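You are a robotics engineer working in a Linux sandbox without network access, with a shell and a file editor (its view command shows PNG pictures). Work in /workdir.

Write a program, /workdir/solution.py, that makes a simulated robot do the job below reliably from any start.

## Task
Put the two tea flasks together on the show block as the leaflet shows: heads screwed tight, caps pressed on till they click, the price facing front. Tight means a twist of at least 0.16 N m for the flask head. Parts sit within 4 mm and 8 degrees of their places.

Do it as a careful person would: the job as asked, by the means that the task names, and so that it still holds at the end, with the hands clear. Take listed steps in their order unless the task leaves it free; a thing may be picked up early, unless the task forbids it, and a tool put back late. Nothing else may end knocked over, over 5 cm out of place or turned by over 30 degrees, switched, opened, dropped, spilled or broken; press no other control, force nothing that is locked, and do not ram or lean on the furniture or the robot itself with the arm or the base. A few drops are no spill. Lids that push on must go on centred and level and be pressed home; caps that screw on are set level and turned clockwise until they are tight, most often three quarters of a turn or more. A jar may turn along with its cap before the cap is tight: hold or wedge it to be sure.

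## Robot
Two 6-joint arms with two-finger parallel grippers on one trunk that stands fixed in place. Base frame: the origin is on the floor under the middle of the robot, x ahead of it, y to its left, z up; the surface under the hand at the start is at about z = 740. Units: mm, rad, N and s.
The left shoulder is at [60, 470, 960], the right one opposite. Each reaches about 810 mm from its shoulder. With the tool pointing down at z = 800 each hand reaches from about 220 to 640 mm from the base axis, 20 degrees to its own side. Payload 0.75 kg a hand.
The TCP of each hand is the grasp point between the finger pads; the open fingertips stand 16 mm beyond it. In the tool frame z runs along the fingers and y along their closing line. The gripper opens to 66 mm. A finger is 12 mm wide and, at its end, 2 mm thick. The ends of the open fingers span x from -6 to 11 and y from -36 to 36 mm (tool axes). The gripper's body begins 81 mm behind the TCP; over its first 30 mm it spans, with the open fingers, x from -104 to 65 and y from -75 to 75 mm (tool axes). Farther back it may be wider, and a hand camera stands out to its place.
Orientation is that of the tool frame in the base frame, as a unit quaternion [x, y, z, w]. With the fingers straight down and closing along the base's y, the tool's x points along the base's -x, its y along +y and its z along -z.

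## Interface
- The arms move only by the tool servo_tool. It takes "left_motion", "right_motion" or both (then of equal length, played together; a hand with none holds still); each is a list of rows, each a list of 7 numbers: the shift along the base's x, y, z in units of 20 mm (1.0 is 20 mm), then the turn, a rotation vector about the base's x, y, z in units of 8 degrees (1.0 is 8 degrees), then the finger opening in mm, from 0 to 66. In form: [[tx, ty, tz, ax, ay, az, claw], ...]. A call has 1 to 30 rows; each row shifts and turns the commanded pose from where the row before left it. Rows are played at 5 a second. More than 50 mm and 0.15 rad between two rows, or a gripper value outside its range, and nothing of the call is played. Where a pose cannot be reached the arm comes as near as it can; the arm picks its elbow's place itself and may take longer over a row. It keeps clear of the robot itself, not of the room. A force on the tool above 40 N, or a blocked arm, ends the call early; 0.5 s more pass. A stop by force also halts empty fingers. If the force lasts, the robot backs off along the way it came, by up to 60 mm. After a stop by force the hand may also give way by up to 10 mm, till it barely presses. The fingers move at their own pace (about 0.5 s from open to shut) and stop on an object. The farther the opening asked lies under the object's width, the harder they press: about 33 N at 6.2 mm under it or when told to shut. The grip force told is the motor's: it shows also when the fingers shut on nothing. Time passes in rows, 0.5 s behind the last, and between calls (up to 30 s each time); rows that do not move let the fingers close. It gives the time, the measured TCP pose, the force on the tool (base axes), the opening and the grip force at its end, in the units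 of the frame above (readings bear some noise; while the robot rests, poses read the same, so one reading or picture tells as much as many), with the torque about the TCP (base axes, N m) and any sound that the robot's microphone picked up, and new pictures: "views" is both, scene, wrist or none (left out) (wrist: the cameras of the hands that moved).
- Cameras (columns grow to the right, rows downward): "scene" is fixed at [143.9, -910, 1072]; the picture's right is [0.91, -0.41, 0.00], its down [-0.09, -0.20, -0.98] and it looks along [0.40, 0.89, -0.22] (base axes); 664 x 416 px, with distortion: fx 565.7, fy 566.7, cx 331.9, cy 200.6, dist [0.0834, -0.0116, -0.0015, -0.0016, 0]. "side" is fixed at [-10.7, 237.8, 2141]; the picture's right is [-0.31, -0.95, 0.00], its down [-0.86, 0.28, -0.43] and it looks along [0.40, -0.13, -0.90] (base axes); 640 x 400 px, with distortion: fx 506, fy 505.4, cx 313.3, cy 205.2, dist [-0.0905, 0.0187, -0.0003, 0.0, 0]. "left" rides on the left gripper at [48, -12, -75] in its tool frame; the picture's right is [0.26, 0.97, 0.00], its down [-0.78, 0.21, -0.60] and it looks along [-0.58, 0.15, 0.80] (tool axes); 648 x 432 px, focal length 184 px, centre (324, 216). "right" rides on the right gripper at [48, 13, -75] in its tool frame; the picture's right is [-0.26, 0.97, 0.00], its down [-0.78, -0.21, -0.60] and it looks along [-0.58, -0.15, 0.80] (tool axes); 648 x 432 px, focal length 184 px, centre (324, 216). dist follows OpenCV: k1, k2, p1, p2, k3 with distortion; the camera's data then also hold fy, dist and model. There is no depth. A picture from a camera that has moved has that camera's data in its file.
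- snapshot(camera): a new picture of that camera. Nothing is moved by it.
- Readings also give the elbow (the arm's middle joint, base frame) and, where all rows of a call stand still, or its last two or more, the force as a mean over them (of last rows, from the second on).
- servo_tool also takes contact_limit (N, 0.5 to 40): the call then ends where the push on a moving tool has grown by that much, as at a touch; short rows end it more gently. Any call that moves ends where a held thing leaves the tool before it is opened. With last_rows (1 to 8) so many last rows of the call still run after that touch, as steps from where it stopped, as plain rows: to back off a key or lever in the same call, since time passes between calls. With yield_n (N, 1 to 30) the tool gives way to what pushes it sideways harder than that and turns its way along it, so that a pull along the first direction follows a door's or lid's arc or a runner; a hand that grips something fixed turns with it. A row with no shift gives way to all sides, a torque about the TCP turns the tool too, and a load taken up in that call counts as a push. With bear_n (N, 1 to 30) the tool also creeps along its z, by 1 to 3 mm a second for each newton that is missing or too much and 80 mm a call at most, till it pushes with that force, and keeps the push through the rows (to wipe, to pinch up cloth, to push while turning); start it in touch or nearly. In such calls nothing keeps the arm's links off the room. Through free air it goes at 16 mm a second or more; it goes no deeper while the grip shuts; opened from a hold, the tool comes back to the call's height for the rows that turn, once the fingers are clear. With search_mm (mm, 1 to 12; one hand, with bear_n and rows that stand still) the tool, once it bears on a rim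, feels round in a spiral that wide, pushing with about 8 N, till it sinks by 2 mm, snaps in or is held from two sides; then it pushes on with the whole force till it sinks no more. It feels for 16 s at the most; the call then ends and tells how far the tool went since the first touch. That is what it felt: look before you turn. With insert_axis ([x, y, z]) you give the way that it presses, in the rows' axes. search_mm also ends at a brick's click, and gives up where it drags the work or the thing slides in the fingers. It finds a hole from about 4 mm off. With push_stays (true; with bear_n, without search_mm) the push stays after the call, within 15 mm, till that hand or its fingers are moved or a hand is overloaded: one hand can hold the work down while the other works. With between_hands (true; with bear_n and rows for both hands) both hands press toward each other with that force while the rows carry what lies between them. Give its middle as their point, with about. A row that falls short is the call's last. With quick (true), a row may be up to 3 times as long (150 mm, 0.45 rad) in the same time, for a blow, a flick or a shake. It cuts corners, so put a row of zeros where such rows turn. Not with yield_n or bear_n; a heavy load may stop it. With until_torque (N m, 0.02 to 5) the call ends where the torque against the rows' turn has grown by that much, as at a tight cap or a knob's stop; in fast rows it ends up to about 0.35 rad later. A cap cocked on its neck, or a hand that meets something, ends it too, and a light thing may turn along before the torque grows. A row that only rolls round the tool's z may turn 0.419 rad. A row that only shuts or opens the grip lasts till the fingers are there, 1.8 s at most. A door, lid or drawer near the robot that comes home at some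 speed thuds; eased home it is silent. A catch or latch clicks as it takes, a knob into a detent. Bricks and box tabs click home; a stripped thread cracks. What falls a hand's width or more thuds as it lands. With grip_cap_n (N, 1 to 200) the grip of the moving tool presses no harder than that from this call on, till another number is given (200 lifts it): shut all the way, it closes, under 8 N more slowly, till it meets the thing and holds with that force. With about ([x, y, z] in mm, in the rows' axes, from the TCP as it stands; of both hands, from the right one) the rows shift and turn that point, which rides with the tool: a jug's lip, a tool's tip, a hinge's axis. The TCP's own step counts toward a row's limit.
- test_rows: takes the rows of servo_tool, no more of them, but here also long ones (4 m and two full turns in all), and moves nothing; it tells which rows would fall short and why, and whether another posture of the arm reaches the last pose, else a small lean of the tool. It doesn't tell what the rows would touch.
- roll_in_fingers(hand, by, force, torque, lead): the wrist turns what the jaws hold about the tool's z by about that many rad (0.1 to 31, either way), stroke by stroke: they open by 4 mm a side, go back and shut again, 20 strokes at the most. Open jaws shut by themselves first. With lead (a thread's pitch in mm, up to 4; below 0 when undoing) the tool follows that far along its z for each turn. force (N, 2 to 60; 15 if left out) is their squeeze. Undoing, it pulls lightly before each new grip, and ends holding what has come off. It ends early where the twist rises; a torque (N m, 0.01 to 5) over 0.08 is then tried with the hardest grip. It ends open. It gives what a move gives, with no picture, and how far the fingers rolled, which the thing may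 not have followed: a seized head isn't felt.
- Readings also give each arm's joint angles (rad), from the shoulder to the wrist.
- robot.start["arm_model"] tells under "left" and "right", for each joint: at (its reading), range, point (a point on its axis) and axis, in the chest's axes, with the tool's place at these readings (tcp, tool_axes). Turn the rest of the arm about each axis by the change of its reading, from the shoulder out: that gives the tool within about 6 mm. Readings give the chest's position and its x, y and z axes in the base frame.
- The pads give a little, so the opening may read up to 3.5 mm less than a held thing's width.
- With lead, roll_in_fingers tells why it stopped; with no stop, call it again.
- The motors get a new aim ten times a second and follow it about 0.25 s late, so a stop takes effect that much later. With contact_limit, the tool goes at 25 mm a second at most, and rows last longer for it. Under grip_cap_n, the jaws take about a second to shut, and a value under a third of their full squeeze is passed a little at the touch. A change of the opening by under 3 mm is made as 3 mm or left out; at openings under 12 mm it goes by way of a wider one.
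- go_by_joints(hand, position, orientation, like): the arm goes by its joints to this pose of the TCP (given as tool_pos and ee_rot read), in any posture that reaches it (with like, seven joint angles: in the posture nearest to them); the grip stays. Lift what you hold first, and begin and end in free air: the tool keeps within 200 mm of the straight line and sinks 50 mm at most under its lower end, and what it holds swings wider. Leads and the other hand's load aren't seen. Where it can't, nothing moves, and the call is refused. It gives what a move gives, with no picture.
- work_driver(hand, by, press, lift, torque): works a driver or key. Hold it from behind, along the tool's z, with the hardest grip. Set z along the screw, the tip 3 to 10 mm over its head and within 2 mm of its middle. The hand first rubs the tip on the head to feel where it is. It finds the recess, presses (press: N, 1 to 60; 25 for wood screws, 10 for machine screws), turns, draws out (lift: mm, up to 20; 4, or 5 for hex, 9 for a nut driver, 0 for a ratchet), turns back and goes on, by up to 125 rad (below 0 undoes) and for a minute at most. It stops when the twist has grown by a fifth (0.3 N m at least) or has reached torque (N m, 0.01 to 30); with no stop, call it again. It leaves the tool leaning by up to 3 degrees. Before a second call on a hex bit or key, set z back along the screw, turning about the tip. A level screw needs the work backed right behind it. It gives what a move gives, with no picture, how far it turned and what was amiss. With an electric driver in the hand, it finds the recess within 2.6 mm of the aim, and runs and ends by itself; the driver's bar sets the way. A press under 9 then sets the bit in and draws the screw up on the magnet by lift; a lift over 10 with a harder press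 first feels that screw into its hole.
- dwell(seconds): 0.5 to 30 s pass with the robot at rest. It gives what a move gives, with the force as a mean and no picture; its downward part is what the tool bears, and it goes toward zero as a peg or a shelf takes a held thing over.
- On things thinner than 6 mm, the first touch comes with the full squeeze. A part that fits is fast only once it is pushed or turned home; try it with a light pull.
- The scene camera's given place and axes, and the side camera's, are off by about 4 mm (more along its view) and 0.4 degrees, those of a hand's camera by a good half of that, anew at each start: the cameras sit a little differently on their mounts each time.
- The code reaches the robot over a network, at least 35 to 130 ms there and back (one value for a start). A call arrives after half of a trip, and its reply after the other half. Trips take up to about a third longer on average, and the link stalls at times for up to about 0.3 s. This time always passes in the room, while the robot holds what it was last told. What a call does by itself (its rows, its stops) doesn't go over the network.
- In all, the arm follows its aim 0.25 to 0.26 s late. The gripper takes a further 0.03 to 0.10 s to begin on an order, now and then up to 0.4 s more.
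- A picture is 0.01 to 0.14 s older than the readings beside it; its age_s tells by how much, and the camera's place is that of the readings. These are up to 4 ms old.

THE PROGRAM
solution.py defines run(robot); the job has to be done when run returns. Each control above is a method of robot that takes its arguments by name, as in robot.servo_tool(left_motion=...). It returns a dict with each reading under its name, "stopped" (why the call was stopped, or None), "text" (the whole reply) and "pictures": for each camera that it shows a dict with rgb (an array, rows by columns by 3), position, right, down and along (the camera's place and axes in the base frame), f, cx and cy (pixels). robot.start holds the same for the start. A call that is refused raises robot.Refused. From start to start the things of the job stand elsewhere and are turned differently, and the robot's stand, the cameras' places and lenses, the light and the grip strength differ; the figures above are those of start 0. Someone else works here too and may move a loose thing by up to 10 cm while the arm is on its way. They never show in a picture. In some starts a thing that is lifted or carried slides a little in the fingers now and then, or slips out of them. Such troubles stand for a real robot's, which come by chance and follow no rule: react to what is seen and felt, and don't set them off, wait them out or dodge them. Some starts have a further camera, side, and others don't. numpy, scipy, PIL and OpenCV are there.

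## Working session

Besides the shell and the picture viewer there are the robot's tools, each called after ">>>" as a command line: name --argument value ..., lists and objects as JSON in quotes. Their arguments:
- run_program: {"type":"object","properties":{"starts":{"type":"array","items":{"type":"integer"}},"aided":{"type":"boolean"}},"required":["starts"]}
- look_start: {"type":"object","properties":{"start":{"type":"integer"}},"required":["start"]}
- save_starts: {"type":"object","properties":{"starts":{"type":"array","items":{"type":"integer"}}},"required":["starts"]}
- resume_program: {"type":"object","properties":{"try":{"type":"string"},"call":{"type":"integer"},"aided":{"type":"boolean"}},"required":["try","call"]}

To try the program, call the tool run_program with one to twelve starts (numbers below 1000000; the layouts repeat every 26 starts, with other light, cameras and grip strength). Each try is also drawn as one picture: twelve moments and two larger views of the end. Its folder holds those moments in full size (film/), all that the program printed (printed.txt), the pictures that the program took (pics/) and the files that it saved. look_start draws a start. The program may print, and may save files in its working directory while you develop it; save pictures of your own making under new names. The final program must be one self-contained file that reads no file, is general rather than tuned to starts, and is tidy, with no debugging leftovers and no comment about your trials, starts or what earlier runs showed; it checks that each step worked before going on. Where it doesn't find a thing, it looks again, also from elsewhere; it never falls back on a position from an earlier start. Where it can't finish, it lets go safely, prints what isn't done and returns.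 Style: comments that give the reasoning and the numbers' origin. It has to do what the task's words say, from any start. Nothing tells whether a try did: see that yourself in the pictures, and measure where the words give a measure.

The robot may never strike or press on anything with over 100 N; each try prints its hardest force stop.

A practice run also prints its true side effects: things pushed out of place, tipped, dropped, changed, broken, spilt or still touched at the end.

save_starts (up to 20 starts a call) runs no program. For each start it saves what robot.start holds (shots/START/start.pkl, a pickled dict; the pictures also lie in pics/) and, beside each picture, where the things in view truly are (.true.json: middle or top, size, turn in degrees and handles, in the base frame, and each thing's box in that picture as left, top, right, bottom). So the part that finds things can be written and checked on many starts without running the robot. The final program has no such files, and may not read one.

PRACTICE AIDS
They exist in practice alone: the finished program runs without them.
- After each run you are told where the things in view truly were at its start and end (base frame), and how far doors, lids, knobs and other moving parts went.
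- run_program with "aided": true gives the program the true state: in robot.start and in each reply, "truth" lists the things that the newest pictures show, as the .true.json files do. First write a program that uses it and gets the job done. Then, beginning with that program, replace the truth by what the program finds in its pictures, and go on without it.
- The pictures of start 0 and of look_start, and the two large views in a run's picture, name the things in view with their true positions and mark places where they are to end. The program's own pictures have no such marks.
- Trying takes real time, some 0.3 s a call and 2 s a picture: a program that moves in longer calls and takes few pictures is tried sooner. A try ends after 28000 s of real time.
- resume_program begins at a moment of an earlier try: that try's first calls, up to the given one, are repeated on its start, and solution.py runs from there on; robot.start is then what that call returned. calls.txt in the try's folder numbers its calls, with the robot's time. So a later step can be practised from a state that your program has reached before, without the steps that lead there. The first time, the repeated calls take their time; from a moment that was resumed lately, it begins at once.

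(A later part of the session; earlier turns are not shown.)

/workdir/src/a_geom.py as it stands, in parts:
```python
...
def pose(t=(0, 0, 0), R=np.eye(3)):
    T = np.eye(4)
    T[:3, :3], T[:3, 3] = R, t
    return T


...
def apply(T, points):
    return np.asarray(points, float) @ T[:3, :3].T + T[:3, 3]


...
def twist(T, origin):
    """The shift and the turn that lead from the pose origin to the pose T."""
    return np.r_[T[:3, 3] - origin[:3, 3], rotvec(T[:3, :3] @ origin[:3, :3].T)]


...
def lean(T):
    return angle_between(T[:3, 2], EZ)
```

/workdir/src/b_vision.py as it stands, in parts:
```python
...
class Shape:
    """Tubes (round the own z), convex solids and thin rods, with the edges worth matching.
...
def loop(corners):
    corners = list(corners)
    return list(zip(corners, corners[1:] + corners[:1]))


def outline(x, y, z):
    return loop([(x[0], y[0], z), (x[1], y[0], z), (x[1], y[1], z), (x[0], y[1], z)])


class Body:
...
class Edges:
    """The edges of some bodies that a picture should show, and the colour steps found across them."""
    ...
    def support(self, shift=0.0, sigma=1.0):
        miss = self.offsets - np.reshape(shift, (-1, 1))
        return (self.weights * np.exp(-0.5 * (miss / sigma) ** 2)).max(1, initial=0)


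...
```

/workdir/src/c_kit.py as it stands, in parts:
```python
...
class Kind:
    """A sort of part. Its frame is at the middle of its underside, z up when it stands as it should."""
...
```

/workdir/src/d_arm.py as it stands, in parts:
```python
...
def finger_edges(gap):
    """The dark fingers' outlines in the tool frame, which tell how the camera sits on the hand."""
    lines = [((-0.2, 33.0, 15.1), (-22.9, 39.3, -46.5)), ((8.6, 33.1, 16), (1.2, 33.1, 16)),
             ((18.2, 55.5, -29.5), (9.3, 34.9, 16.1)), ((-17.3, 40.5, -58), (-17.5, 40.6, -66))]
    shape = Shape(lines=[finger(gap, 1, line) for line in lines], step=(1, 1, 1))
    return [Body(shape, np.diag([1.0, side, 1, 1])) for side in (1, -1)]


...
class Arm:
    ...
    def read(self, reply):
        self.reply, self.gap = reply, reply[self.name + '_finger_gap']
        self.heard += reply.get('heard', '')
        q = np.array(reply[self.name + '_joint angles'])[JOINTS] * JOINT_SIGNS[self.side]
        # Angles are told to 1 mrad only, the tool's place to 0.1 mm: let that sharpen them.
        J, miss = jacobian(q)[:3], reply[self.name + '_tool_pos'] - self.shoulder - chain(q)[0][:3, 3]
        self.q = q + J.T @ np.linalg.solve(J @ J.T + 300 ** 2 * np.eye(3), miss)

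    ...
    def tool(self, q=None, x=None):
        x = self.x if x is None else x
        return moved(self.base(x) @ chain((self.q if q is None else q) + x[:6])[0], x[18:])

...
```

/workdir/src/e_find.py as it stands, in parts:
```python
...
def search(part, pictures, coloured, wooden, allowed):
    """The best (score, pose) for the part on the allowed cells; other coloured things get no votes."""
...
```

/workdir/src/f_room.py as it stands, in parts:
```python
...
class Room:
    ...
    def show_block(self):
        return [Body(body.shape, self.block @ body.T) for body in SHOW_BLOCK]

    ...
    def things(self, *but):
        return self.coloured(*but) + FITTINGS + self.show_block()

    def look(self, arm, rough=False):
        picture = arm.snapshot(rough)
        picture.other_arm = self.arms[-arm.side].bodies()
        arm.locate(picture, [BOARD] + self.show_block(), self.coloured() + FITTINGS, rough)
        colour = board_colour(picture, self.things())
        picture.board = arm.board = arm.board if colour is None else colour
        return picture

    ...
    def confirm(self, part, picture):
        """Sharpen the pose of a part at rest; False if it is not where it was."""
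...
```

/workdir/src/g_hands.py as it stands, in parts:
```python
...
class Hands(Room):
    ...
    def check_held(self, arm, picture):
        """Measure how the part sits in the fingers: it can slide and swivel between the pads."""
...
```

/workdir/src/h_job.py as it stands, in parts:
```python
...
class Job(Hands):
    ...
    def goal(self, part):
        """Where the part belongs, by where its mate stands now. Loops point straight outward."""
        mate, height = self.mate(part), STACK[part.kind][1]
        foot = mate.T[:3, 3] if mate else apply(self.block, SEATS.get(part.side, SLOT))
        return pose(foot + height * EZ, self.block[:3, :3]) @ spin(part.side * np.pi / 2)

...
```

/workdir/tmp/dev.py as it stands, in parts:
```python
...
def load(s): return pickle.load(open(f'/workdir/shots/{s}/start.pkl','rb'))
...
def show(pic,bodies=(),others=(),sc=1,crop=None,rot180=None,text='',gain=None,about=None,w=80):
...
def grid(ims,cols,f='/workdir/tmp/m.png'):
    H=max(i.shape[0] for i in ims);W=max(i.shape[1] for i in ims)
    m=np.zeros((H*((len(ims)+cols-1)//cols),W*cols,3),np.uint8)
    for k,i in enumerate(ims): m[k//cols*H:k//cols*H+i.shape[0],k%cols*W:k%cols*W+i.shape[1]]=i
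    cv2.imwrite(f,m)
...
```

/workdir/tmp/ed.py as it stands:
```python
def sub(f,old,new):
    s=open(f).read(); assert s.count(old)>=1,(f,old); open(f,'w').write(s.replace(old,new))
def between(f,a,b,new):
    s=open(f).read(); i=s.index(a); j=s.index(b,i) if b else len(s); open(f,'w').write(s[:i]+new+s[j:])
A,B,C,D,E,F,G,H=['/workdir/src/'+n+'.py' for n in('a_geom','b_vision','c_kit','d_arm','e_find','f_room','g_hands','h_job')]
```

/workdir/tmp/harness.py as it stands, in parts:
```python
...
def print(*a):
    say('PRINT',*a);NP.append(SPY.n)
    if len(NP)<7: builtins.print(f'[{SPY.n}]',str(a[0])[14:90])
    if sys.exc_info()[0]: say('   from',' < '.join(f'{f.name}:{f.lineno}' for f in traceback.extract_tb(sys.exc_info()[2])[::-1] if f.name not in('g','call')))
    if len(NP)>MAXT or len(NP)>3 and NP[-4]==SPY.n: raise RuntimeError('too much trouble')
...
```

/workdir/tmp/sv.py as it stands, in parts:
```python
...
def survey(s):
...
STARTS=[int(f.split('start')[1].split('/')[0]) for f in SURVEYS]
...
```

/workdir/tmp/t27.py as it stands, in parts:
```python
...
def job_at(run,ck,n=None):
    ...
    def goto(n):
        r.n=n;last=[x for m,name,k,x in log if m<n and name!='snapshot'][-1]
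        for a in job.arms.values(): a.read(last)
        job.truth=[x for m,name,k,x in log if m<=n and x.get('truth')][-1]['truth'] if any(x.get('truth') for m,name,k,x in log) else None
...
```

```bash
cd /workdir && python3 - <<'EOF'
import pickle,numpy as np,re,json,glob
for run,rng in (('027_start27',[(354,383),(591,700)]),('027_start36',[(355,400),(825,880),(1316,1325)])):
    log=pickle.load(open(f'runs/{run}/log.pkl','rb'))
    for a,b in rng:
        o=[]
        for n,name,k,r in log:
            if a<=n<=b and name=='servo_tool':
                h='left' if 'left_motion' in k else 'right';f=np.array(r[h+'_contact_force'])
                if r[h+'_finger_gap']<56: o.append(f"{len(k[h+'_motion'])}r:{np.linalg.norm(f):.0f}({f[2]:.0f})")
        print(run,a,' '.join(o))
for t in json.load(open('shots/0/pics/000_scene.true.json'))['things']: print(t['name'],t.get('size'),t['centre'],t.get('foot_top_z'))
EOF
ls runs/027_start36/fits | awk -F_ '$1>=1373 && $1<=1410' | tr '\n' ' '; cat tmp/fm.py; cat tmp/t29.py | head -50
```

```text
027_start27 354 3r:6(3) 3r:16(11) 16r:18(12) 3r:16(-8) 3r:12(4) 6r:25(25) 8r:31(28) 3r:10(3) 3r:9(4) 6r:29(27) 8r:30(27) 3r:10(3) 3r:10(4) 6r:26(25) 8r:28(26) 3r:13(4)
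027_start27 591 3r:5(5) 3r:15(6) 16r:18(7) 3r:8(3) 3r:16(-0) 3r:14(9) 16r:18(7) 3r:7(-5) 3r:11(2) 3r:11(11) 16r:18(8) 3r:8(-7) 3r:3(2) 3r:17(7) 16r:17(7) 3r:12(-5) 3r:11(1) 3r:10(10) 16r:17(7) 3r:9(-5) 3r:10(2) 3r:11(11) 16r:18(7) 3r:10(1) 3r:10(1) 3r:18(7) 16r:18(8) 3r:22(-3) 3r:9(-0) 3r:16(6) 16r:17(7) 3r:24(-2) 3r:10(0) 3r:12(8) 16r:16(7) 3r:21(-1) 3r:3(2) 3r:12(8) 16r:17(7) 3r:10(1) 3r:19(0) 6r:26(24) 8r:27(23) 3r:12(1) 3r:16(0) 6r:26(25) 8r:28(22) 3r:12(8) 3r:6(2) 6r:24(24) 8r:28(22) 3r:14(1) 3r:10(2) 2r:11(4)
027_start36 355 3r:10(4) 6r:25(25) 8r:32(29) 3r:10(4) 3r:6(4) 6r:26(26) 8r:29(26) 3r:12(4) 3r:8(4) 6r:24(23) 8r:30(28) 3r:8(3) 3r:9(4) 6r:24(23) 8r:30(27) 3r:11(4) 3r:11(3) 6r:24(24) 8r:31(28) 3r:3(2)
027_start36 825 3r:4(3) 3r:13(11) 16r:15(8) 3r:21(-2) 3r:10(2) 3r:16(12) 16r:16(6) 3r:10(-5) 3r:8(3) 3r:11(8) 16r:17(6) 3r:17(-2) 3r:20(0) 3r:12(9) 16r:15(6) 3r:22(-0) 3r:14(1) 6r:24(24) 8r:26(20) 3r:12(-1) 3r:4(2) 6r:25(25) 8r:29(21) 3r:17(-0)
027_start36 1316 3r:20(-0) 5r:7(5) 5r:6(5) 2r:15(15) 2r:26(21) 2r:22(21) 2r:24(24) 4r:13(-4) 5r:7(-7)
flask boot [59.0, 59.0, 26.0] [404.0, 378.0, 761.0] [748.0, 774.0]
tea flask [52.0, 52.0, 130.0] [648.0, 217.0, 813.0] [748.0, 878.0]
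tea strainer [40.0, 40.0, 50.0] [561.0, 357.0, 773.0] [748.0, 798.0]
carry ring [76.0, 54.0, 7.0] [484.0, 175.0, 759.0] [756.0, 762.0]
flask boot [59.0, 59.0, 26.0] [323.0, -112.0, 753.0] [740.0, 766.0]
tea flask [52.0, 52.0, 130.0] [634.0, -217.0, 813.0] [748.0, 878.0]
tea strainer [40.0, 40.0, 50.0] [709.0, -303.0, 773.0] [748.0, 798.0]
carry ring [76.0, 54.0, 7.0] [484.0, -175.0, 759.0] [756.0, 762.0]
price sign [58.0, 3.0, 48.0] [428.0, 0.0, 772.0] [748.0, 796.0]
flask head [52.0, 52.0, 37.0] [649.0, 393.0, 766.0] [748.0, 785.0]
spout cap [34.0, 34.0, 18.0] [473.0, 370.0, 757.0] [748.0, 766.0]
flask head [52.0, 52.0, 37.0] [659.0, -396.0, 766.0] [748.0, 785.0]
spout cap [34.0, 34.0, 18.0] [473.0, -370.0, 757.0] [748.0, 766.0]
1373_397.jpg 1377_398.jpg 1383_399.jpg 1385_400.jpg 1387_401.jpg 1394_402.jpg 1401_403.jpg 1406_404.jpg 1408_405.jpg import sys,glob,cv2,numpy as np
# fm.py run first last [cols]: montage of logged fits
a=sys.argv;fs=[f for f in sorted(glob.glob(glob.glob(f'/workdir/runs/{a[1]}*')[0]+'/fits/*.jpg')) if int(a[2])<=int(f.split('/')[-1][:4])<=int(a[3])]
cols=int(a[4]) if len(a)>4 else 4;W=330
m=np.zeros((W*((len(fs)+cols-1)//cols),W*cols,3),np.uint8)
for k,f in enumerate(fs):
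    i=cv2.imread(f);s=W/max(i.shape);i=cv2.resize(i,None,fx=s,fy=s,interpolation=cv2.INTER_AREA)[:W,:W];m[k//cols*W:k//cols*W+i.shape[0],k%cols*W:k%cols*W+i.shape[1]]=i
cv2.imwrite('/workdir/tmp/m.png',m)
exec(open('/workdir/tmp/dev.py').read())
class R: Refused=KeyError; start=load(0)
def case(run,ck,side,ns):
    st=pickle.load(open(f'/workdir/runs/{run}/ck/{ck}.pkl','rb')); a=Arm(R,side,np.eye(4)); vars(a).update(st['arms'][side]); ps=[]
    for n in ns:
        p=Picture(run_pic(run,n)); p.T=a.mount(); p.screens=[Body(finger_screen(a.gap),inv(a.mount()))]; ps.append(p)
    return [ps,a.in_hand]
def flask(r,hb,rs,hs,rn,ch): return Shape(tubes=[(0,r,ch,hb),(0,r-ch,0,ch),(0,rs,hb,hs),(17.9,rn,hs,130)],flanks=[(r,ch,hb),(rn,119,129)],circles=[(r-.3*ch,.3*ch+.1),(17.9,130),(rn,130),(rs,hs)])
def fitshape(f,x,cases,steps=(1,.6,.4,.25,.15)):
    x=np.array(x,float)
    def score(x,keep=False):
        t=0
        for c in cases:
            fit=Fit(c[0],[Body(f(*x),c[1])],[],PAD,freedom((3,.6,3),3),((5,False),(3,False)) if keep else ((4,False),(3,False)))
            if keep: c[1]=fit.move@c[1]
            t+=fit.support
        return t/len(cases)
    for step in steps:
        best=score(x,True); best=score(x)
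        for k in range(len(x)):
            for d in (step,-step):
                for _ in range(3):
                    y=x.copy(); y[k]+=d
                    if y[k]<.05: break
                    s=score(y)
                    if s>best+.001: best,x=s,y
                    else: break
        print(step,round(best,3),x,[apply(inv(c[1]),PAD) for c in cases],flush=True)
    return x
if sys.argv[0].endswith('t29.py'):
    cases=[case('025_start26',76,1,(76,)),case('025_start26',96,-1,(96,)),case('025_start27',104,-1,(104,))]
    x=fitshape(flask,[26,109,25,111,19.3,1],cases)
    grid([show(c[0][0],[Body(flask(*x),c[1])],sc=2.6,about=apply(c[1],(0,0,100)),w=85) for c in cases]+[show(c[0][0],[Body(flask(*x),c[1])],sc=2.6,about=apply(c[1],(0,0,10)),w=85) for c in cases],3)
```

```bash
cd /workdir && python3 tmp/fm.py 027_start36 1373 1408 4
```

```text
(no output)
```

View /workdir/tmp/m.png

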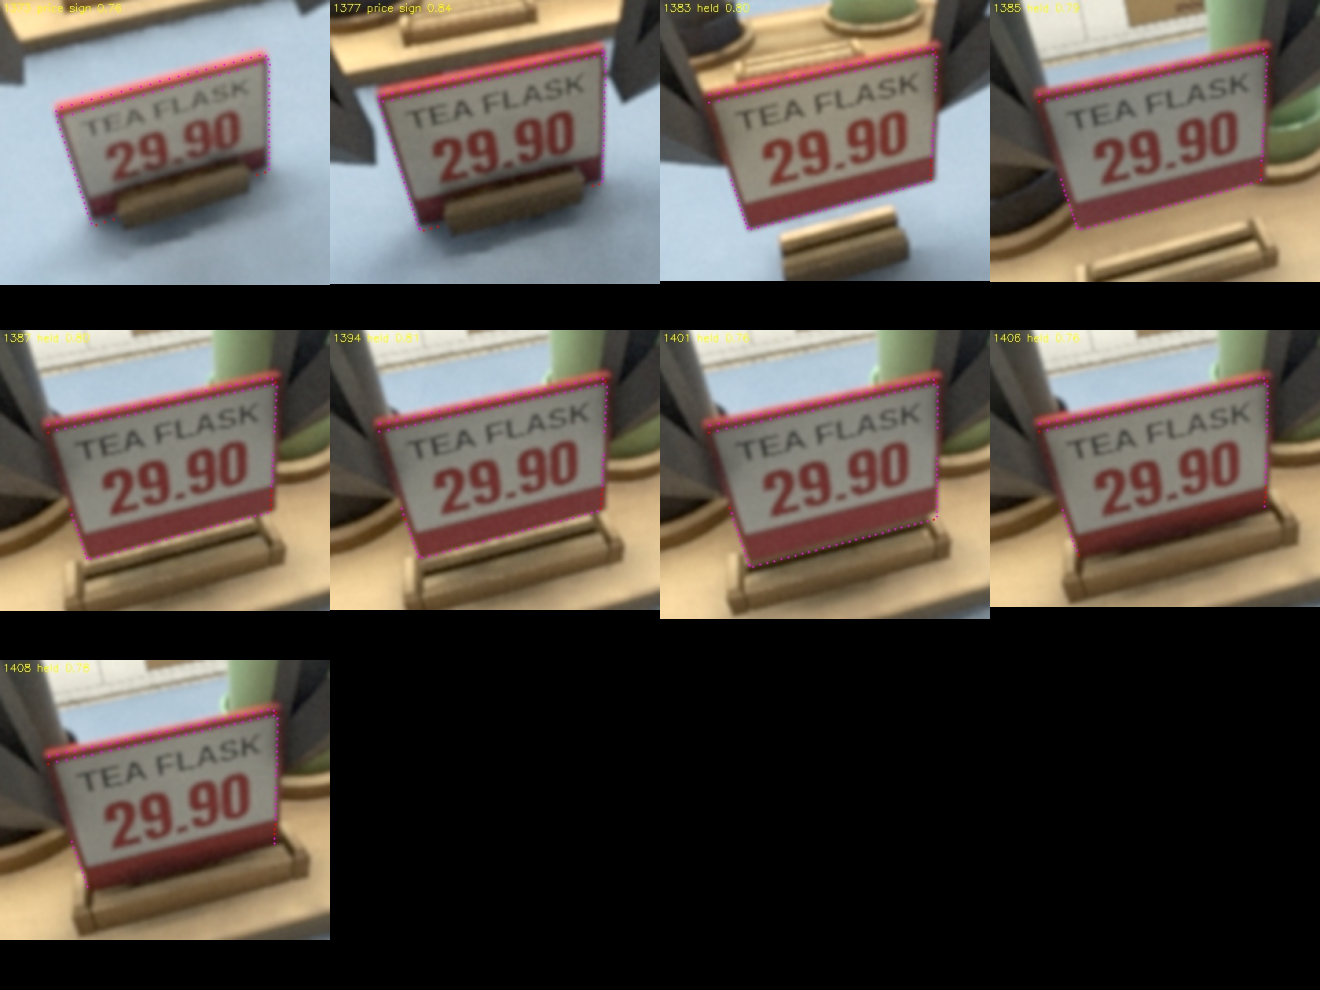

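```bash
cd /workdir && cat tmp/t27.py | head -20; cat > tmp/t34.py <<'EOF'
exec(open('/workdir/tmp/sv.py').read())
ims=[]
for s in STARTS:
    pics,th,K=survey(s)
    ims.append(show(pics[3],sc=2.2,about=(-147.5,0,772),w=36,text=s))
grid(ims,8)
EOF
python3 tmp/t34.py
```

```text
# offline replay of a look: run, checkpoint, snapshot call
exec(open('/workdir/tmp/dev.py').read())
def job_at(run,ck,n=None):
    d=glob.glob(f'/workdir/runs/{run}*')[0]
    st=pickle.load(open(f'{d}/ck/{ck}.pkl','rb'));log=pickle.load(open(d+'/log.pkl','rb'))
    class R:
        Refused=KeyError
        start=load(0)
        def snapshot(s,camera): return {'pictures':{camera:run_pic(run,s.n)}}
    r=R();job=Job(r,np.eye(4));by={p.name:p for p in job.parts.values()}
    for nm,dd in st['parts'].items(): vars(by[nm]).update(dd)
    job.platform.T=st['platform'];job.block=st['block']
    for k,dd in st['arms'].items(): vars(job.arms[k]).update(dd);job.arms[k].held=by.get(dd['held'])
    def goto(n):
        r.n=n;last=[x for m,name,k,x in log if m<n and name!='snapshot'][-1]
        for a in job.arms.values(): a.read(last)
        job.truth=[x for m,name,k,x in log if m<=n and x.get('truth')][-1]['truth'] if any(x.get('truth') for m,name,k,x in log) else None
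    job.goto=goto;job.KIT=st['KIT']
    if n: goto(n)
    return job
```

View /workdir/tmp/m.png

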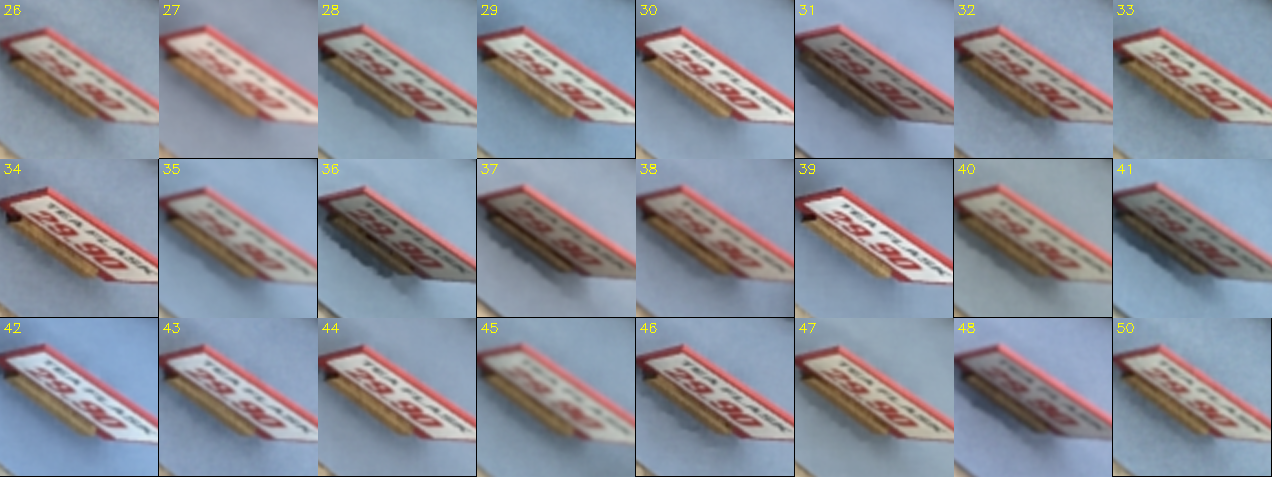

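```bash
cd /workdir && grep -n "price sign" runs/027_start27/dev.txt | head -14 | cut -c1-150; cat > tmp/t35.py <<'EOF'
exec(open('/workdir/tmp/t27.py').read())
import re
cases=[]
for run,side in (('027_start36',-1),('027_start27',-1)):
    L=open(f'/workdir/runs/{run}/dev.txt').read()
    ck=int(re.search(r'\[(\d+) \S+\] == price sign',L)[1]);ns=[int(n) for n in re.findall(r'\[(\d+) \S+\]  rest price sign',L)][:2]
    job=job_at(run,ck)
    for n in ns:
        job.goto(n);p=job.look(job.arms[side]);cases.append(p);print(run,n,p.support,p.eye)
exec(open('/workdir/tmp/sv.py').read())
for s in (26,28,30,33,34,39,42,44):
    pics=survey(s)[0];cases+=[pics[0],pics[3],pics[4],pics[7]]
P=pose(HOLDER)
def scan(name,f,vals,cs):
    o=[]
    for v in vals:
        b=Body(Shape(lines=f(v)),P);e=[Edges(p,[b],FITTINGS[:1],2) for p in cs]
        o.append(sum(x.support(0,.6).sum() for x in e)/max(1,sum(len(x.points) for x in e)))
    print(name,' '.join(f'{v:.1f}:{s*100:.0f}' for v,s in zip(vals,o)))
for cs in (cases[:4],cases[4:]):
    scan('front +y',lambda v:[((-1.5,v,14),(-1.5,v,44))],np.arange(25.5,31,.5),cs)
    scan('front -y',lambda v:[((-1.5,-v,14),(-1.5,-v,44))],np.arange(25.5,31,.5),cs)
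    scan('front top',lambda v:[((-1.5,-25,v),(-1.5,25,v))],np.arange(44,54,.5),cs)
    scan('front low',lambda v:[((-1.5,-26,v),(-1.5,26,v))],np.arange(7,15,.5),cs)
EOF
python3 tmp/t35.py
```

```text
11:[20 38s]  spot price sign True 0.74/1 e-t [ 0.   0.2 -0.8] tilt 0/0 yaw -0/-90 z748
654:[1218 1981s] == price sign  [] pics 214
656:[1222 1992s]  plan right price sign to [-43.3  -0.4 760. ] tilt 30 world tilt 30 az -0 [ 9.9  7.7 13.9 -6.3  8.2 13.8]
657:[1224 1997s]  rest price sign True 0.73/1 e-t [-0.2  1.1 -1.5] tilt 0/0 yaw 2/-90 z748
659:[1227 2000s]  rest price sign True 0.78/1 e-t [ 0.4  1.  -2.9] tilt 0/0 yaw 1/-90 z748
661:[1231 2005s] == price sign  ['right'] pics 218
669:[1246 2022s]  seated price sign True 0.65/1 (array([-0.3,  0.4,  1.1]), np.float64(0.9)) si(2,-1 z760 y-91 t5)
027_start36 1373 0.6879696825918131 [-231.     14.65  876.34]
027_start36 1377 0.6828510567297543 [-226.72   14.84  842.97]
027_start27 1224 0.751776884869627 [-236.14   12.27  867.13]
027_start27 1227 0.7766723023636151 [-229.68   11.66  835.19]
front +y 25.5:13 26.0:9 26.5:3 27.0:1 27.5:2 28.0:3 28.5:10 29.0:42 29.5:32 30.0:11 30.5:54
front -y 25.5:24 26.0:26 26.5:37 27.0:28 27.5:13 28.0:8 28.5:5 29.0:5 29.5:5 30.0:7 30.5:1
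front top 44.0:5 44.5:43 45.0:77 45.5:51 46.0:23 46.5:41 47.0:39 47.5:25 48.0:28 48.5:37 49.0:51 49.5:44 50.0:20 50.5:4 51.0:7 51.5:3 52.0:3 52.5:17 53.0:14 53.5:23
front low 7.0:27 7.5:24 8.0:27 8.5:31 9.0:22 9.5:38 10.0:20 10.5:13 11.0:54 11.5:91 12.0:67 12.5:26 13.0:7 13.5:2 14.0:3 14.5:17
front +y 25.5:30 26.0:45 26.5:62 27.0:74 27.5:74 28.0:61 28.5:46 29.0:39 29.5:35 30.0:34 30.5:40
front -y 25.5:30 26.0:47 26.5:64 27.0:75 27.5:72 28.0:58 28.5:46 29.0:45 29.5:48 30.0:52 30.5:55
front top 44.0:34 44.5:51 45.0:70 45.5:85 46.0:92 46.5:87 47.0:73 47.5:54 48.0:36 48.5:23 49.0:15 49.5:14 50.0:17 50.5:26 51.0:40 51.5:56 52.0:72 52.5:82 53.0:83 53.5:73
front low 7.0:10 7.5:13 8.0:20 8.5:31 9.0:45 9.5:57 10.0:71 10.5:84 11.0:92 11.5:94 12.0:90 12.5:79 13.0:65 13.5:50 14.0:36 14.5:28
```

```bash
cd /workdir && cat > tmp/e1.py <<'EOF'
exec(open('/workdir/tmp/ed.py').read())
between(C,"SIGN_X, SIGN_Y =","\n\n# In the leaflet's order","""SIGN_X, SIGN_Y = (-1.5, 1.5), (-29, 29)
PRICE_LABEL = loop([(-1.6, -27.1, 11.5), (-1.6, 27.1, 11.5), (-1.6, 27.1, 45.9), (-1.6, -27.1, 45.9)])  # on the front only
SIGN = Kind('price sign', Shape(solids=[box(SIGN_X, SIGN_Y, (0, 48))],
                                lines=PRICE_LABEL + outline(SIGN_X, SIGN_Y, 48) + outline(SIGN_X, SIGN_Y, 0.1)
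                                + [((x, y, 0), (x, y, 48)) for x in SIGN_X for y in SIGN_Y]),
            58, 36, 6, round_=False)
""")
EOF
python3 tmp/e1.py; cat > tmp/t36.py <<'EOF'
exec(open('/workdir/tmp/t27.py').read())
import re
ims=[]
for run,side in (('027_start36',-1),('027_start27',-1)):
    L=open(f'/workdir/runs/{run}/dev.txt').read()
    cks=[int(x) for x in re.findall(r'\[(\d+) \S+\] == price sign',L)]
    job=job_at(run,cks[1]);arm=job.arms[side]
    for n in [int(n) for n in re.findall(r'\[(\d+) \S+\]  held',L) if int(n)>=cks[1]][:7]:
        job.goto(n);p=job.look(arm);job.check_held(arm,p);job.things();s=arm.held
        t=[t for t in job.truth if t['name']=='price sign'][0];b=[t for t in job.truth if t['name']=='show block'][0]
        print(run,n,round(p.support,2),'e-t',s.middle-(np.array(t['centre'])-job.KIT),'tilt',round(lean(s.T)/DEG),t['tilt'],'pad',apply(inv(arm.in_hand),PAD),'foot-goal',s.T[:3,3]-job.goal(s)[:3,3],'block e-t',apply(job.block,(0,0,760))-b['centre']+job.KIT)
        if len(ims)%4<3 or 1: ims.append(show(p,[s]+job.show_block()[:2],sc=2,about=apply(s.T,(0,0,12)),w=80,text=n))
grid(ims[:4]+ims[7:11],4)
EOF
python3 tmp/t36.py
```

```text
027_start36 1383 0.69 e-t [ 1.88  0.18 -2.81] tilt 2 0 pad [ 0.49 -0.14 34.5 ] foot-goal [-100.72    1.27    9.21] block e-t [1.76 0.06 0.  ]
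027_start36 1385 0.69 e-t [ 1.33  1.53 -0.83] tilt 0 2 pad [ 1.27 -0.15 33.8 ] foot-goal [-1.26 -1.05 39.17] block e-t [1.76 0.06 0.  ]
027_start36 1387 0.67 e-t [ 1.06  0.86 -0.06] tilt 0 2 pad [ 1.15 -0.11 33.9 ] foot-goal [-1.52 -2.82 19.94] block e-t [1.76 0.06 0.  ]
027_start36 1394 0.68 e-t [ 1.72  1.1  -0.76] tilt 0 2 pad [ 1.11 -0.13 33.93] foot-goal [-0.98 -0.56 19.24] block e-t [1.76 0.06 0.  ]
027_start36 1401 0.7 e-t [ 1.54  0.65 -0.86] tilt 0 2 pad [ 1.03 -0.11 34.  ] foot-goal [-2.16 -1.93 17.14] block e-t [1.76 0.06 0.  ]
027_start36 1406 0.67 e-t [ 1.6   0.71 -0.81] tilt 2 1 pad [ 0.9  -0.14 34.14] foot-goal [-0.31  1.31  8.19] block e-t [1.76 0.06 0.  ]
027_start36 1408 0.7 e-t [ 1.77  0.68 -0.94] tilt 1 1 pad [ 0.9  -0.16 34.1 ] foot-goal [-0.3   1.26  8.06] block e-t [1.76 0.06 0.  ]
027_start27 1231 0.76 e-t [ 0.72  1.46 -1.7 ] tilt 1 1 pad [-1.81 -0.66 32.39] foot-goal [-101.01    1.73   14.3 ] block e-t [0.44 1.11 0.  ]
027_start27 1233 0.79 e-t [ 0.32  0.52 -0.17] tilt 2 4 pad [-1.57 -0.64 32.27] foot-goal [-0.76 -1.13 35.85] block e-t [0.44 1.11 0.  ]
027_start27 1235 0.77 e-t [-0.02  1.57 -0.27] tilt 3 4 pad [-1.7  -0.62 32.4 ] foot-goal [ 1.31 -0.06 17.78] block e-t [0.44 1.11 0.  ]
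027_start27 1237 0.77 e-t [-0.05  0.81 -0.08] tilt 1 3 pad [-1.55 -0.63 32.25] foot-goal [ 0.1   0.2  17.93] block e-t [0.44 1.11 0.  ]
027_start27 1239 0.76 e-t [ 0.07  0.58 -0.8 ] tilt 2 4 pad [-1.58 -0.65 32.21] foot-goal [0.17 0.94 6.21] block e-t [0.44 1.11 0.  ]
027_start27 1241 0.79 e-t [-0.11  1.29 -0.5 ] tilt 1 3 pad [-1.54 -0.71 32.2 ] foot-goal [0.1  0.57 3.5 ] block e-t [0.44 1.11 0.  ]
027_start27 1243 0.72 e-t [-0.22  0.72 -0.  ] tilt 1 3 pad [-1.44 -0.71 32.12] foot-goal [-0.01  1.05  1.01] block e-t [0.44 1.11 0.  ]
```

View /workdir/tmp/m.png

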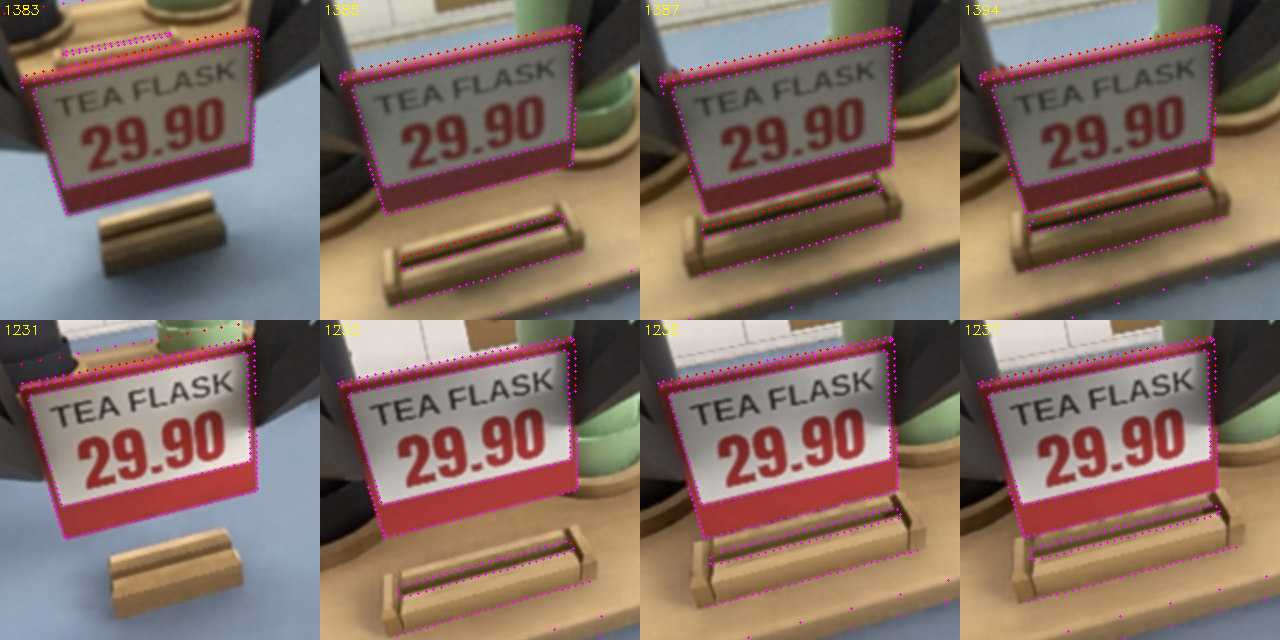

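```bash
cd /workdir && for r in 27 36 41; do awk '/== left carry ring/{f=1} /== right carry ring/{f=0} f' runs/027_start$r/dev.txt | grep -E "plan|seated|loop|stroke|stance" | cut -c1-190 | sed 's/bo(.*ri/ri/' | head -12; echo; done; grep -h "settle" runs/027_start*/dev.txt | awk '{print $4}' | sort | uniq -c
```

```text
[147 273s]  plan left left carry ring to [ 15.9  59.9 875.1] tilt 50 world tilt 50 az -51 [-6.   6.9 19.1  6.  -3.3 -3.8]
[169 311s]  seated left carry ring True 0.76/1 (array([-2. ,  0.4, -0.5]), np.float64(0.2)) ri(9,6 z876 y28 t0)
[169 311s]  stance (array([ 80. , -40.3,  60. ]), array([ -8.9,   9.6,  11.2, -12.8,  -7. ,  10.2]))
[176 326s]  stroke -63 press 0 -> -60 proofs 0
[177 326s]  loop True 0.58/4 e-t [ 1.5 -0.8 -1.1] tilt 0/0 yaw 82/88 z876
[187 342s]  stroke -8 press 0 -> -8 proofs 0
[188 342s]  loop True 0.48/4 e-t [ 0.  -1.1 -0.6] tilt 0/0 yaw 98/96 z876
[196 351s]  stroke 8 press 0 -> 8 proofs 0
[197 351s]  loop True 0.52/4 e-t [ 2.1 -1.1 -0.6] tilt 0/0 yaw 80/89 z876
[207 364s]  stroke -10 press 0 -> -10 proofs 0
[208 364s]  loop True 0.49/4 e-t [-0.  -0.7 -0.7] tilt 0/0 yaw 104/99 z876
[213 371s]  stroke 14 press 0 -> 13 proofs 0

[124 228s]  plan left left carry ring to [ 16.8  60.6 875.2] tilt 45 world tilt 45 az 46 [ -9.7  10.6  10.4   8.5  13.4 -20.8]
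[149 276s]  seated left carry ring True 0.73/1 (array([ 0.2,  0.8, -0.7]), np.float64(0.6)) ri(1,-9 z876 y-92 t0)
[149 276s]  stance (array([ 75. , -40.9,  42. ]), array([ -8.6,   8.8,  12.4, -10.9,  -5.4,   9.3]))
[157 293s]  stroke 42 press 0 -> 42 proofs 0
[158 293s]  loop True 0.63/3 e-t [ 0.9 -0.6 -1.1] tilt 0/0 yaw -133/-136 z876
[162 301s]  stroke 42 press 0 -> 42 proofs 0
[163 301s]  loop True 0.59/4 e-t [ 0.9  0.7 -1. ] tilt 0/0 yaw 178/-178 z876
[168 311s]  stroke 42 press 0 -> 42 proofs 0
[169 311s]  loop True 0.62/4 e-t [ 0.6 -0.3 -1. ] tilt 0/0 yaw 141/140 z876
[173 320s]  stroke 42 press 0 -> 42 proofs 0
[174 320s]  loop True 0.59/4 e-t [ 0.6  0.5 -1. ] tilt 0/0 yaw 101/98 z876
[180 328s]  stroke 11 press 0 -> 11 proofs 0

[121 217s]  plan left left carry ring to [ 17.9  60.2 876. ] tilt 55 world tilt 55 az -0 [ -8.5   8.5  15.9 -14.9  -6.3   9. ]
[148 267s]  seated left carry ring True 0.81/1 (array([ 0.6,  0.4, -0.2]), np.float64(0.8)) ri(11,-6 z876 y-45 t0)
[148 267s]  stance (array([ 80., -38.,  27.]), array([-7.5, 10. , 10.4, -8.6, -3.9,  7.6]))
[159 285s]  stroke -130 press 0 -> -27 proofs 0
[160 285s]  loop False 0.35/4 e-t [ 0.4  1.7 -0.8] tilt 0/0 yaw -13/-18 z876
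[166 295s]  stroke -103 press 0 -> -27 proofs 0
[167 295s]  loop True 0.37/4 e-t [-20.7   0.8  -0.7] tilt 0/0 yaw 169/8 z876
[171 302s]  stroke 27 press 0 -> 27 proofs 0
[172 302s]  loop False 0.28/4 e-t [-17.7   7.2  -0.7] tilt 0/0 yaw 142/-19 z876
[176 310s]  stroke 27 press 0 -> 27 proofs 0
[177 310s]  loop False 0.26/4 e-t [-11.9  14.2  -0.7] tilt 0/0 yaw 115/-45 z876
[181 318s]  stroke 25 press 0 -> 24 proofs 0

     63 1
     59 2
     34 3
     22 4
     10 5
     82 6
      1 sure:297
```

```bash
cd /workdir && cat > tmp/jumps.py <<'EOF'
import pickle,numpy as np,sys,glob
for d in sorted(sum([glob.glob(f'/workdir/runs/{a}*') for a in sys.argv[1:]],[])):
    log=pickle.load(open(d+'/log.pkl','rb'));last={};o=[]
    for n,name,k,r in log:
        for t in r.get('truth') or []:
            c=np.array(t['centre']);L=last.setdefault(t['name'],[])
            if not L or (len(L)<2 and t['name'] not in('price sign','show block','blue kit board','flask leaflet','grey tub') and np.linalg.norm(L[0][0]-c)>150): L.append([c,n]);continue
            e=min(L,key=lambda e:np.linalg.norm(e[0]-c));dist=np.linalg.norm(e[0]-c)
            if dist>6 and c[2]<815 and e[0][2]<815 and abs(c[2]-e[0][2])<9 and min(r.get('left_finger_gap',66),r.get('right_finger_gap',66))>60: o.append(f"{t['name']} {e[1]}-{n} {e[0]}->{c} t{t['tilt']}")
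            e[:]=c,n
    print(d[-11:],*o[:8],sep='\n   ')
EOF
python3 tmp/jumps.py 025 027; python3 - <<'EOF'
import pickle
log=pickle.load(open('/workdir/runs/027_start27/log.pkl','rb'))
for n,name,k,r in log[18:37]:
    print(n,name,len(k.get('left_motion',[])),r.get('left_tool_pos'),r.get('left_finger_gap'),[(t['centre'],t['tilt']) for t in r.get('truth') or [] if t['name']=='flask boot' and t['centre'][1]>0])
EOF
```

```text
025_start26
   flask boot 53-54 [ 325. -113.  781.]->[592.  60. 773.] t0
   flask boot 54-54 [592.  60. 773.]->[ 325. -113.  781.] t0
   flask boot 61-62 [592. -60. 773.]->[592.  60. 773.] t0
   flask boot 62-62 [592.  60. 773.]->[592. -60. 773.] t0
   flask boot 63-64 [593. -59. 773.]->[592.  61. 773.] t0
   flask boot 64-64 [592.  61. 773.]->[593. -59. 773.] t0
   flask boot 64-65 [593. -59. 773.]->[592.  61. 773.] t0
   flask boot 65-65 [592.  61. 773.]->[593. -59. 773.] t0
025_start27
   flask boot 64-65 [ 592. -110.  773.]->[592.  10. 773.] t0
   flask boot 65-65 [592.  10. 773.]->[ 592. -110.  773.] t0
   flask boot 66-67 [ 592. -110.  773.]->[592.  10. 773.] t0
   flask boot 67-67 [592.  10. 773.]->[ 592. -110.  773.] t0
   flask boot 67-68 [ 592. -110.  773.]->[592.  10. 773.] t0
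   flask boot 68-68 [592.  10. 773.]->[ 592. -110.  773.] t0
   flask boot 68-69 [ 592. -110.  773.]->[592.  10. 773.] t0
   flask boot 69-69 [592.  10. 773.]->[ 592. -110.  773.] t0
027_start26
   flask boot 71-72 [ 323. -112.  780.]->[592.  60. 773.] t0
   flask boot 72-72 [592.  60. 773.]->[ 322. -112.  780.] t0
   flask boot 89-90 [394. -49. 777.]->[592.  60. 773.] t0
   flask boot 90-90 [592.  60. 773.]->[394. -49. 777.] t1
   flask boot 95-96 [591. -59. 773.]->[592.  60. 773.] t0
   flask boot 96-96 [592.  60. 773.]->[591. -59. 773.] t0
   flask boot 97-98 [591. -59. 773.]->[592.  60. 773.] t0
   flask boot 98-98 [592.  60. 773.]->[591. -59. 773.] t0
027_start27
   flask boot 24-25 [403. 238. 761.]->[403. 232. 763.] t4
   flask boot 26-27 [403. 232. 763.]->[386. 225. 762.] t11
   flask boot 89-90 [ 592. -109.  773.]->[591.  10. 773.] t0
   flask boot 90-90 [591.  10. 773.]->[ 592. -109.  773.] t1
   flask boot 91-92 [ 592. -109.  773.]->[591.  10. 773.] t0
   flask boot 92-92 [591.  10. 773.]->[ 592. -109.  773.] t1
   flask boot 92-93 [ 592. -109.  773.]->[591.  10. 773.] t0
   flask boot 93-93 [591.  10. 773.]->[ 592. -109.  773.] t0
027_start36
   flask boot 70-71 [ 592. -111.  773.]->[592.   9. 773.] t0
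   flask boot 71-71 [592.   9. 773.]->[ 592. -111.  773.] t0
   flask boot 72-73 [ 593. -111.  773.]->[592.   9. 773.] t0
   flask boot 73-73 [592.   9. 773.]->[ 593. -111.  773.] t0
   flask boot 73-74 [ 593. -111.  773.]->[592.   9. 773.] t0
   flask boot 74-74 [592.   9. 773.]->[ 593. -111.  773.] t0
   flask boot 74-75 [ 593. -111.  773.]->[592.   9. 773.] t0
   flask boot 75-75 [592.   9. 773.]->[ 593. -111.  773.] t0
027_start41
   flask boot 68-69 [ 641. -109.  773.]->[642.  10. 773.] t0
   flask boot 69-69 [642.  10. 773.]->[ 641. -109.  773.] t0
   flask boot 70-71 [ 642. -109.  773.]->[642.  11. 773.] t0
   flask boot 71-71 [642.  11. 773.]->[ 642. -109.  773.] t0
   flask boot 71-72 [ 642. -109.  773.]->[642.  11. 773.] t0
   flask boot 72-72 [642.  11. 773.]->[ 642. -109.  773.] t0
   flask boot 72-73 [ 642. -109.  773.]->[642.  11. 773.] t0
   flask boot 73-73 [642.  11. 773.]->[ 642. -109.  773.] t0
19 snapshot 0 None None [([403.0, 238.0, 761.0], 0)]
20 servo_tool 0 [373.3, 295.2, 952.1] 65.9 [([403.0, 238.0, 761.0], 0)]
21 servo_tool 21 [392.9, 252.5, 806.3] 65.9 [([403.0, 238.0, 761.0], 0)]
22 snapshot 0 None None [([403.0, 238.0, 761.0], 0)]
23 servo_tool 11 [399.0, 255.9, 803.4] 65.9 [([403.0, 238.0, 761.0], 0)]
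24 servo_tool 3 [397.1, 257.6, 800.3] 65.9 [([403.0, 238.0, 761.0], 0)]
25 servo_tool 7 [409.2, 251.6, 779.6] 65.9 [([403.0, 232.0, 763.0], 4)]
26 snapshot 0 None None [([403.0, 232.0, 763.0], 4)]
27 servo_tool 8 [403.3, 243.6, 771.8] 65.9 [([386.0, 225.0, 762.0], 11)]
28 servo_tool 3 [403.7, 240.8, 772.7] 65.9 [([386.0, 222.0, 761.0], 5)]
29 servo_tool 3 [404.1, 241.1, 772.0] 65.9 [([386.0, 221.0, 761.0], 4)]
30 servo_tool 3 [403.9, 241.3, 771.8] 65.9 [([386.0, 221.0, 761.0], 4)]
31 servo_tool 3 [404.5, 241.0, 771.9] 4.1 [([388.0, 209.0, 761.0], 0)]
32 servo_tool 10 [388.7, 248.5, 815.2] 4.1 [([373.0, 218.0, 804.0], 1)]
33 servo_tool 29 [371.4, 295.1, 945.2] 65.9 [([355.0, 218.0, 757.0], 8)]
34 go_by_joints 0 [371.5, 295.0, 945.5] 65.9 [([355.0, 218.0, 757.0], 8)]
35 servo_tool 2 [373.9, 293.9, 949.5] 65.9 [([355.0, 218.0, 757.0], 8)]
36 snapshot 0 None None [([355.0, 218.0, 757.0], 8)]
37 servo_tool 30 [365.7, 226.4, 933.1] 65.9 [([355.0, 218.0, 757.0], 8)]
```

```bash
cd /workdir && cat > tmp/t37.py <<'EOF'
exec(open('/workdir/tmp/t27.py').read())
job=job_at('027_start27',20);arm=job.arms[1];b=job.parts[BOOT,1];ims=[]
for n in (22,26):
    job.goto(n);x0=arm.x.copy();t0=arm.tool();p=job.look(arm);print(n,p.support,'tool moved by look',twist(arm.tool(),t0)*[1,1,1,57,57,57]);job.confirm(b,p)
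    t=[t for t in job.truth if t['name']=='flask boot' and t['centre'][1]>0][0];c=np.array(t['centre'])-job.KIT
    print(' boot in tool',apply(inv(arm.tool()),b.middle),'true boot in est tool',apply(inv(arm.tool()),c),'q',arm.q)
    ims.append(show(p,[b,BOARD]+job.show_block()+[Body(e.shape,arm.tool()@e.T) for e in finger_edges(66)],sc=1,text=n))
    p.screens=[];ims.append(show(p,[b]+[Body(e.shape,arm.tool()@e.T) for e in finger_edges(66)],sc=2,about=b.middle,w=108,text=n))
grid(ims,2)
EOF
python3 tmp/t37.py
```

```text
22 0.7842226305120803 tool moved by look [-2.51 -2.33  1.45 -0.51  0.18 -0.7 ]
 boot in tool [25.88  6.98 47.62] true boot in est tool [25.66  5.12 45.28] q [-0.61  0.3   2.44 -0.17 -0.35  0.1 ]
26 0.5406028649157146 tool moved by look [ 1.73  0.74  0.81  0.14 -0.13  0.27]
 boot in tool [ 14.33 -10.28  17.82] true boot in est tool [14.79 -9.07 16.27] q [-0.6   0.42  2.38 -0.19 -0.42  0.11]
```

View /workdir/tmp/m.png

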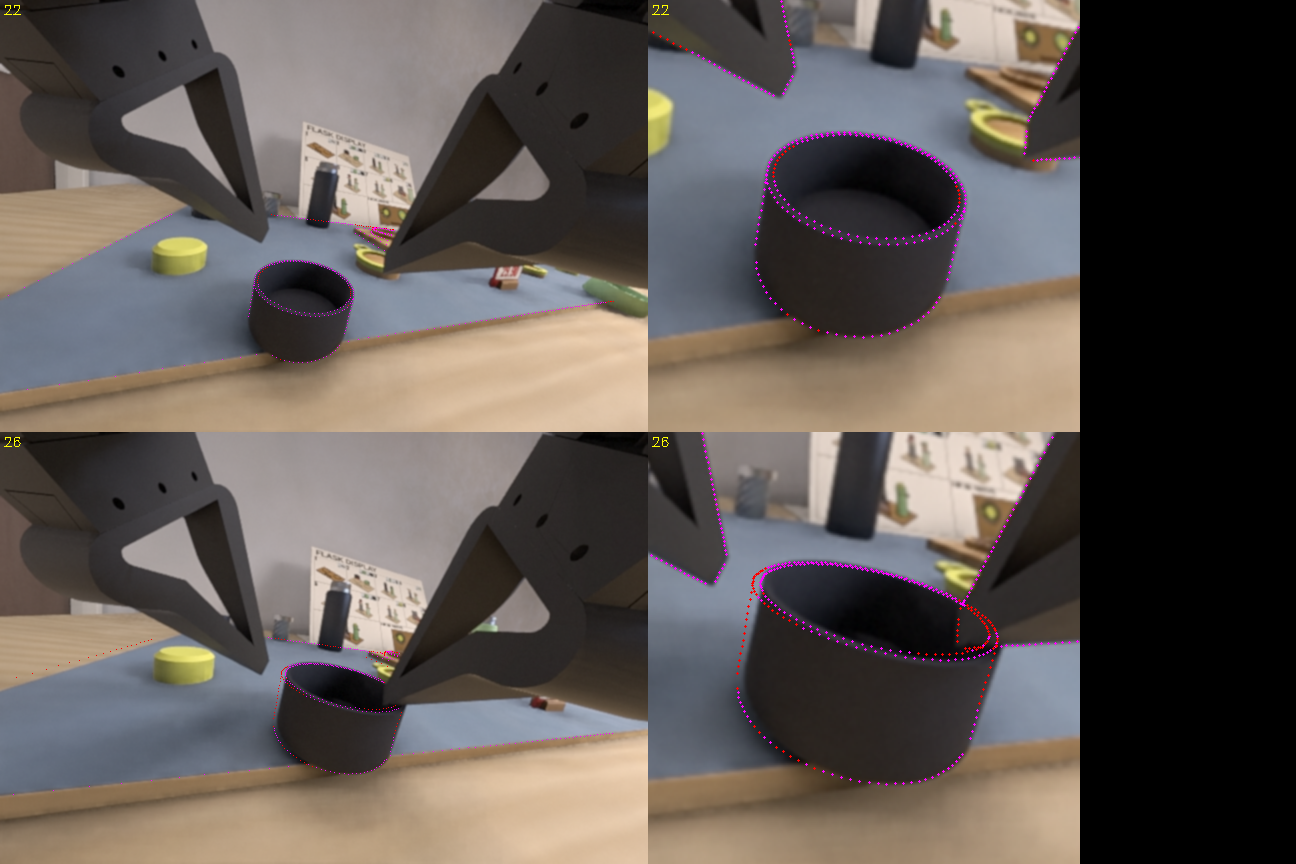

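```bash
cd /workdir && cat > tmp/t37.py <<'EOF'
exec(open('/workdir/tmp/t27.py').read())
job=job_at('027_start27',20);arm=job.arms[1];b=job.parts[BOOT,1];ims=[]
job.goto(22);p=job.look(arm);job.confirm(b,p)
log=pickle.load(open('/workdir/runs/027_start27/log.pkl','rb'))
np.set_printoptions(precision=3)
for n in (22,24,25,26,28):
    job.goto(n);print(n-1,'boot in tool',apply(inv(arm.tool()),b.middle).round(1),arm.q, arm.reply['left_contact_force'])
for n,name,k,r in log[22:25]:
    print(n,np.array(k['left_motion'])[:,:6].sum(0)*[20,20,20,8,8,8],r['left_tool_pos'])
print(np.array(log[24][2]['left_motion'])[:,:6]*[20,20,20,8,8,8])
print(arm.x[:6]/DEG,arm.extra_lag)
EOF
python3 tmp/t37.py
```

```text
21 boot in tool [25.9  7.  47.6] [-0.608  0.299  2.442 -0.171 -0.349  0.103] [2.4, -1.2, 5.6]
23 boot in tool [26.6 -0.2 42.9] [-0.602  0.318  2.432 -0.216 -0.367  0.15 ] [-4.3, 2.2, 6.9]
24 boot in tool [21.9 -0.8 42.6] [-0.6    0.321  2.431 -0.222 -0.351  0.145] [-5.1, 1.5, 2.2]
25 boot in tool [17.1 -0.5 18.2] [-0.596  0.424  2.384 -0.188 -0.424  0.113] [-4.5, 2.5, 9.7]
27 boot in tool [10.6  9.2 13.7] [-0.633  0.45   2.375 -0.248 -0.431  0.155] [-4.4, 4.2, 6.4]
23 [10.725  0.646  0.184  0.05  -0.971  0.956] [399.0, 255.9, 803.4]
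24 [-2.975  1.75  -3.27   0.326  1.37   0.435] [397.1, 257.6, 800.3]
25 [ 11.494  -5.734 -23.741  -0.053  -1.139  -0.372] [409.2, 251.6, 779.6]
[[ 2.526 -1.43  -0.389 -0.117 -0.684 -0.208]
 [ 1.441 -0.51  -3.53   0.011 -0.07  -0.001]
 [ 1.854 -0.885 -4.828  0.014 -0.095 -0.033]
 [ 1.99  -1.018 -5.261  0.014 -0.103 -0.045]
 [ 1.813 -0.959 -4.83   0.012 -0.093 -0.046]
 [ 1.334 -0.692 -3.533  0.008 -0.068 -0.032]
 [ 0.536 -0.239 -1.37   0.003 -0.026 -0.008]]
[-0.271  0.178 -0.513  1.94  -2.169 -2.03 ] {1: array([ 0.001, -0.   , -0.   ,  0.   , -0.002,  0.   ]), -1: array([ 0.001,  0.004, -0.002,  0.   , -0.003,  0.   ])}
```

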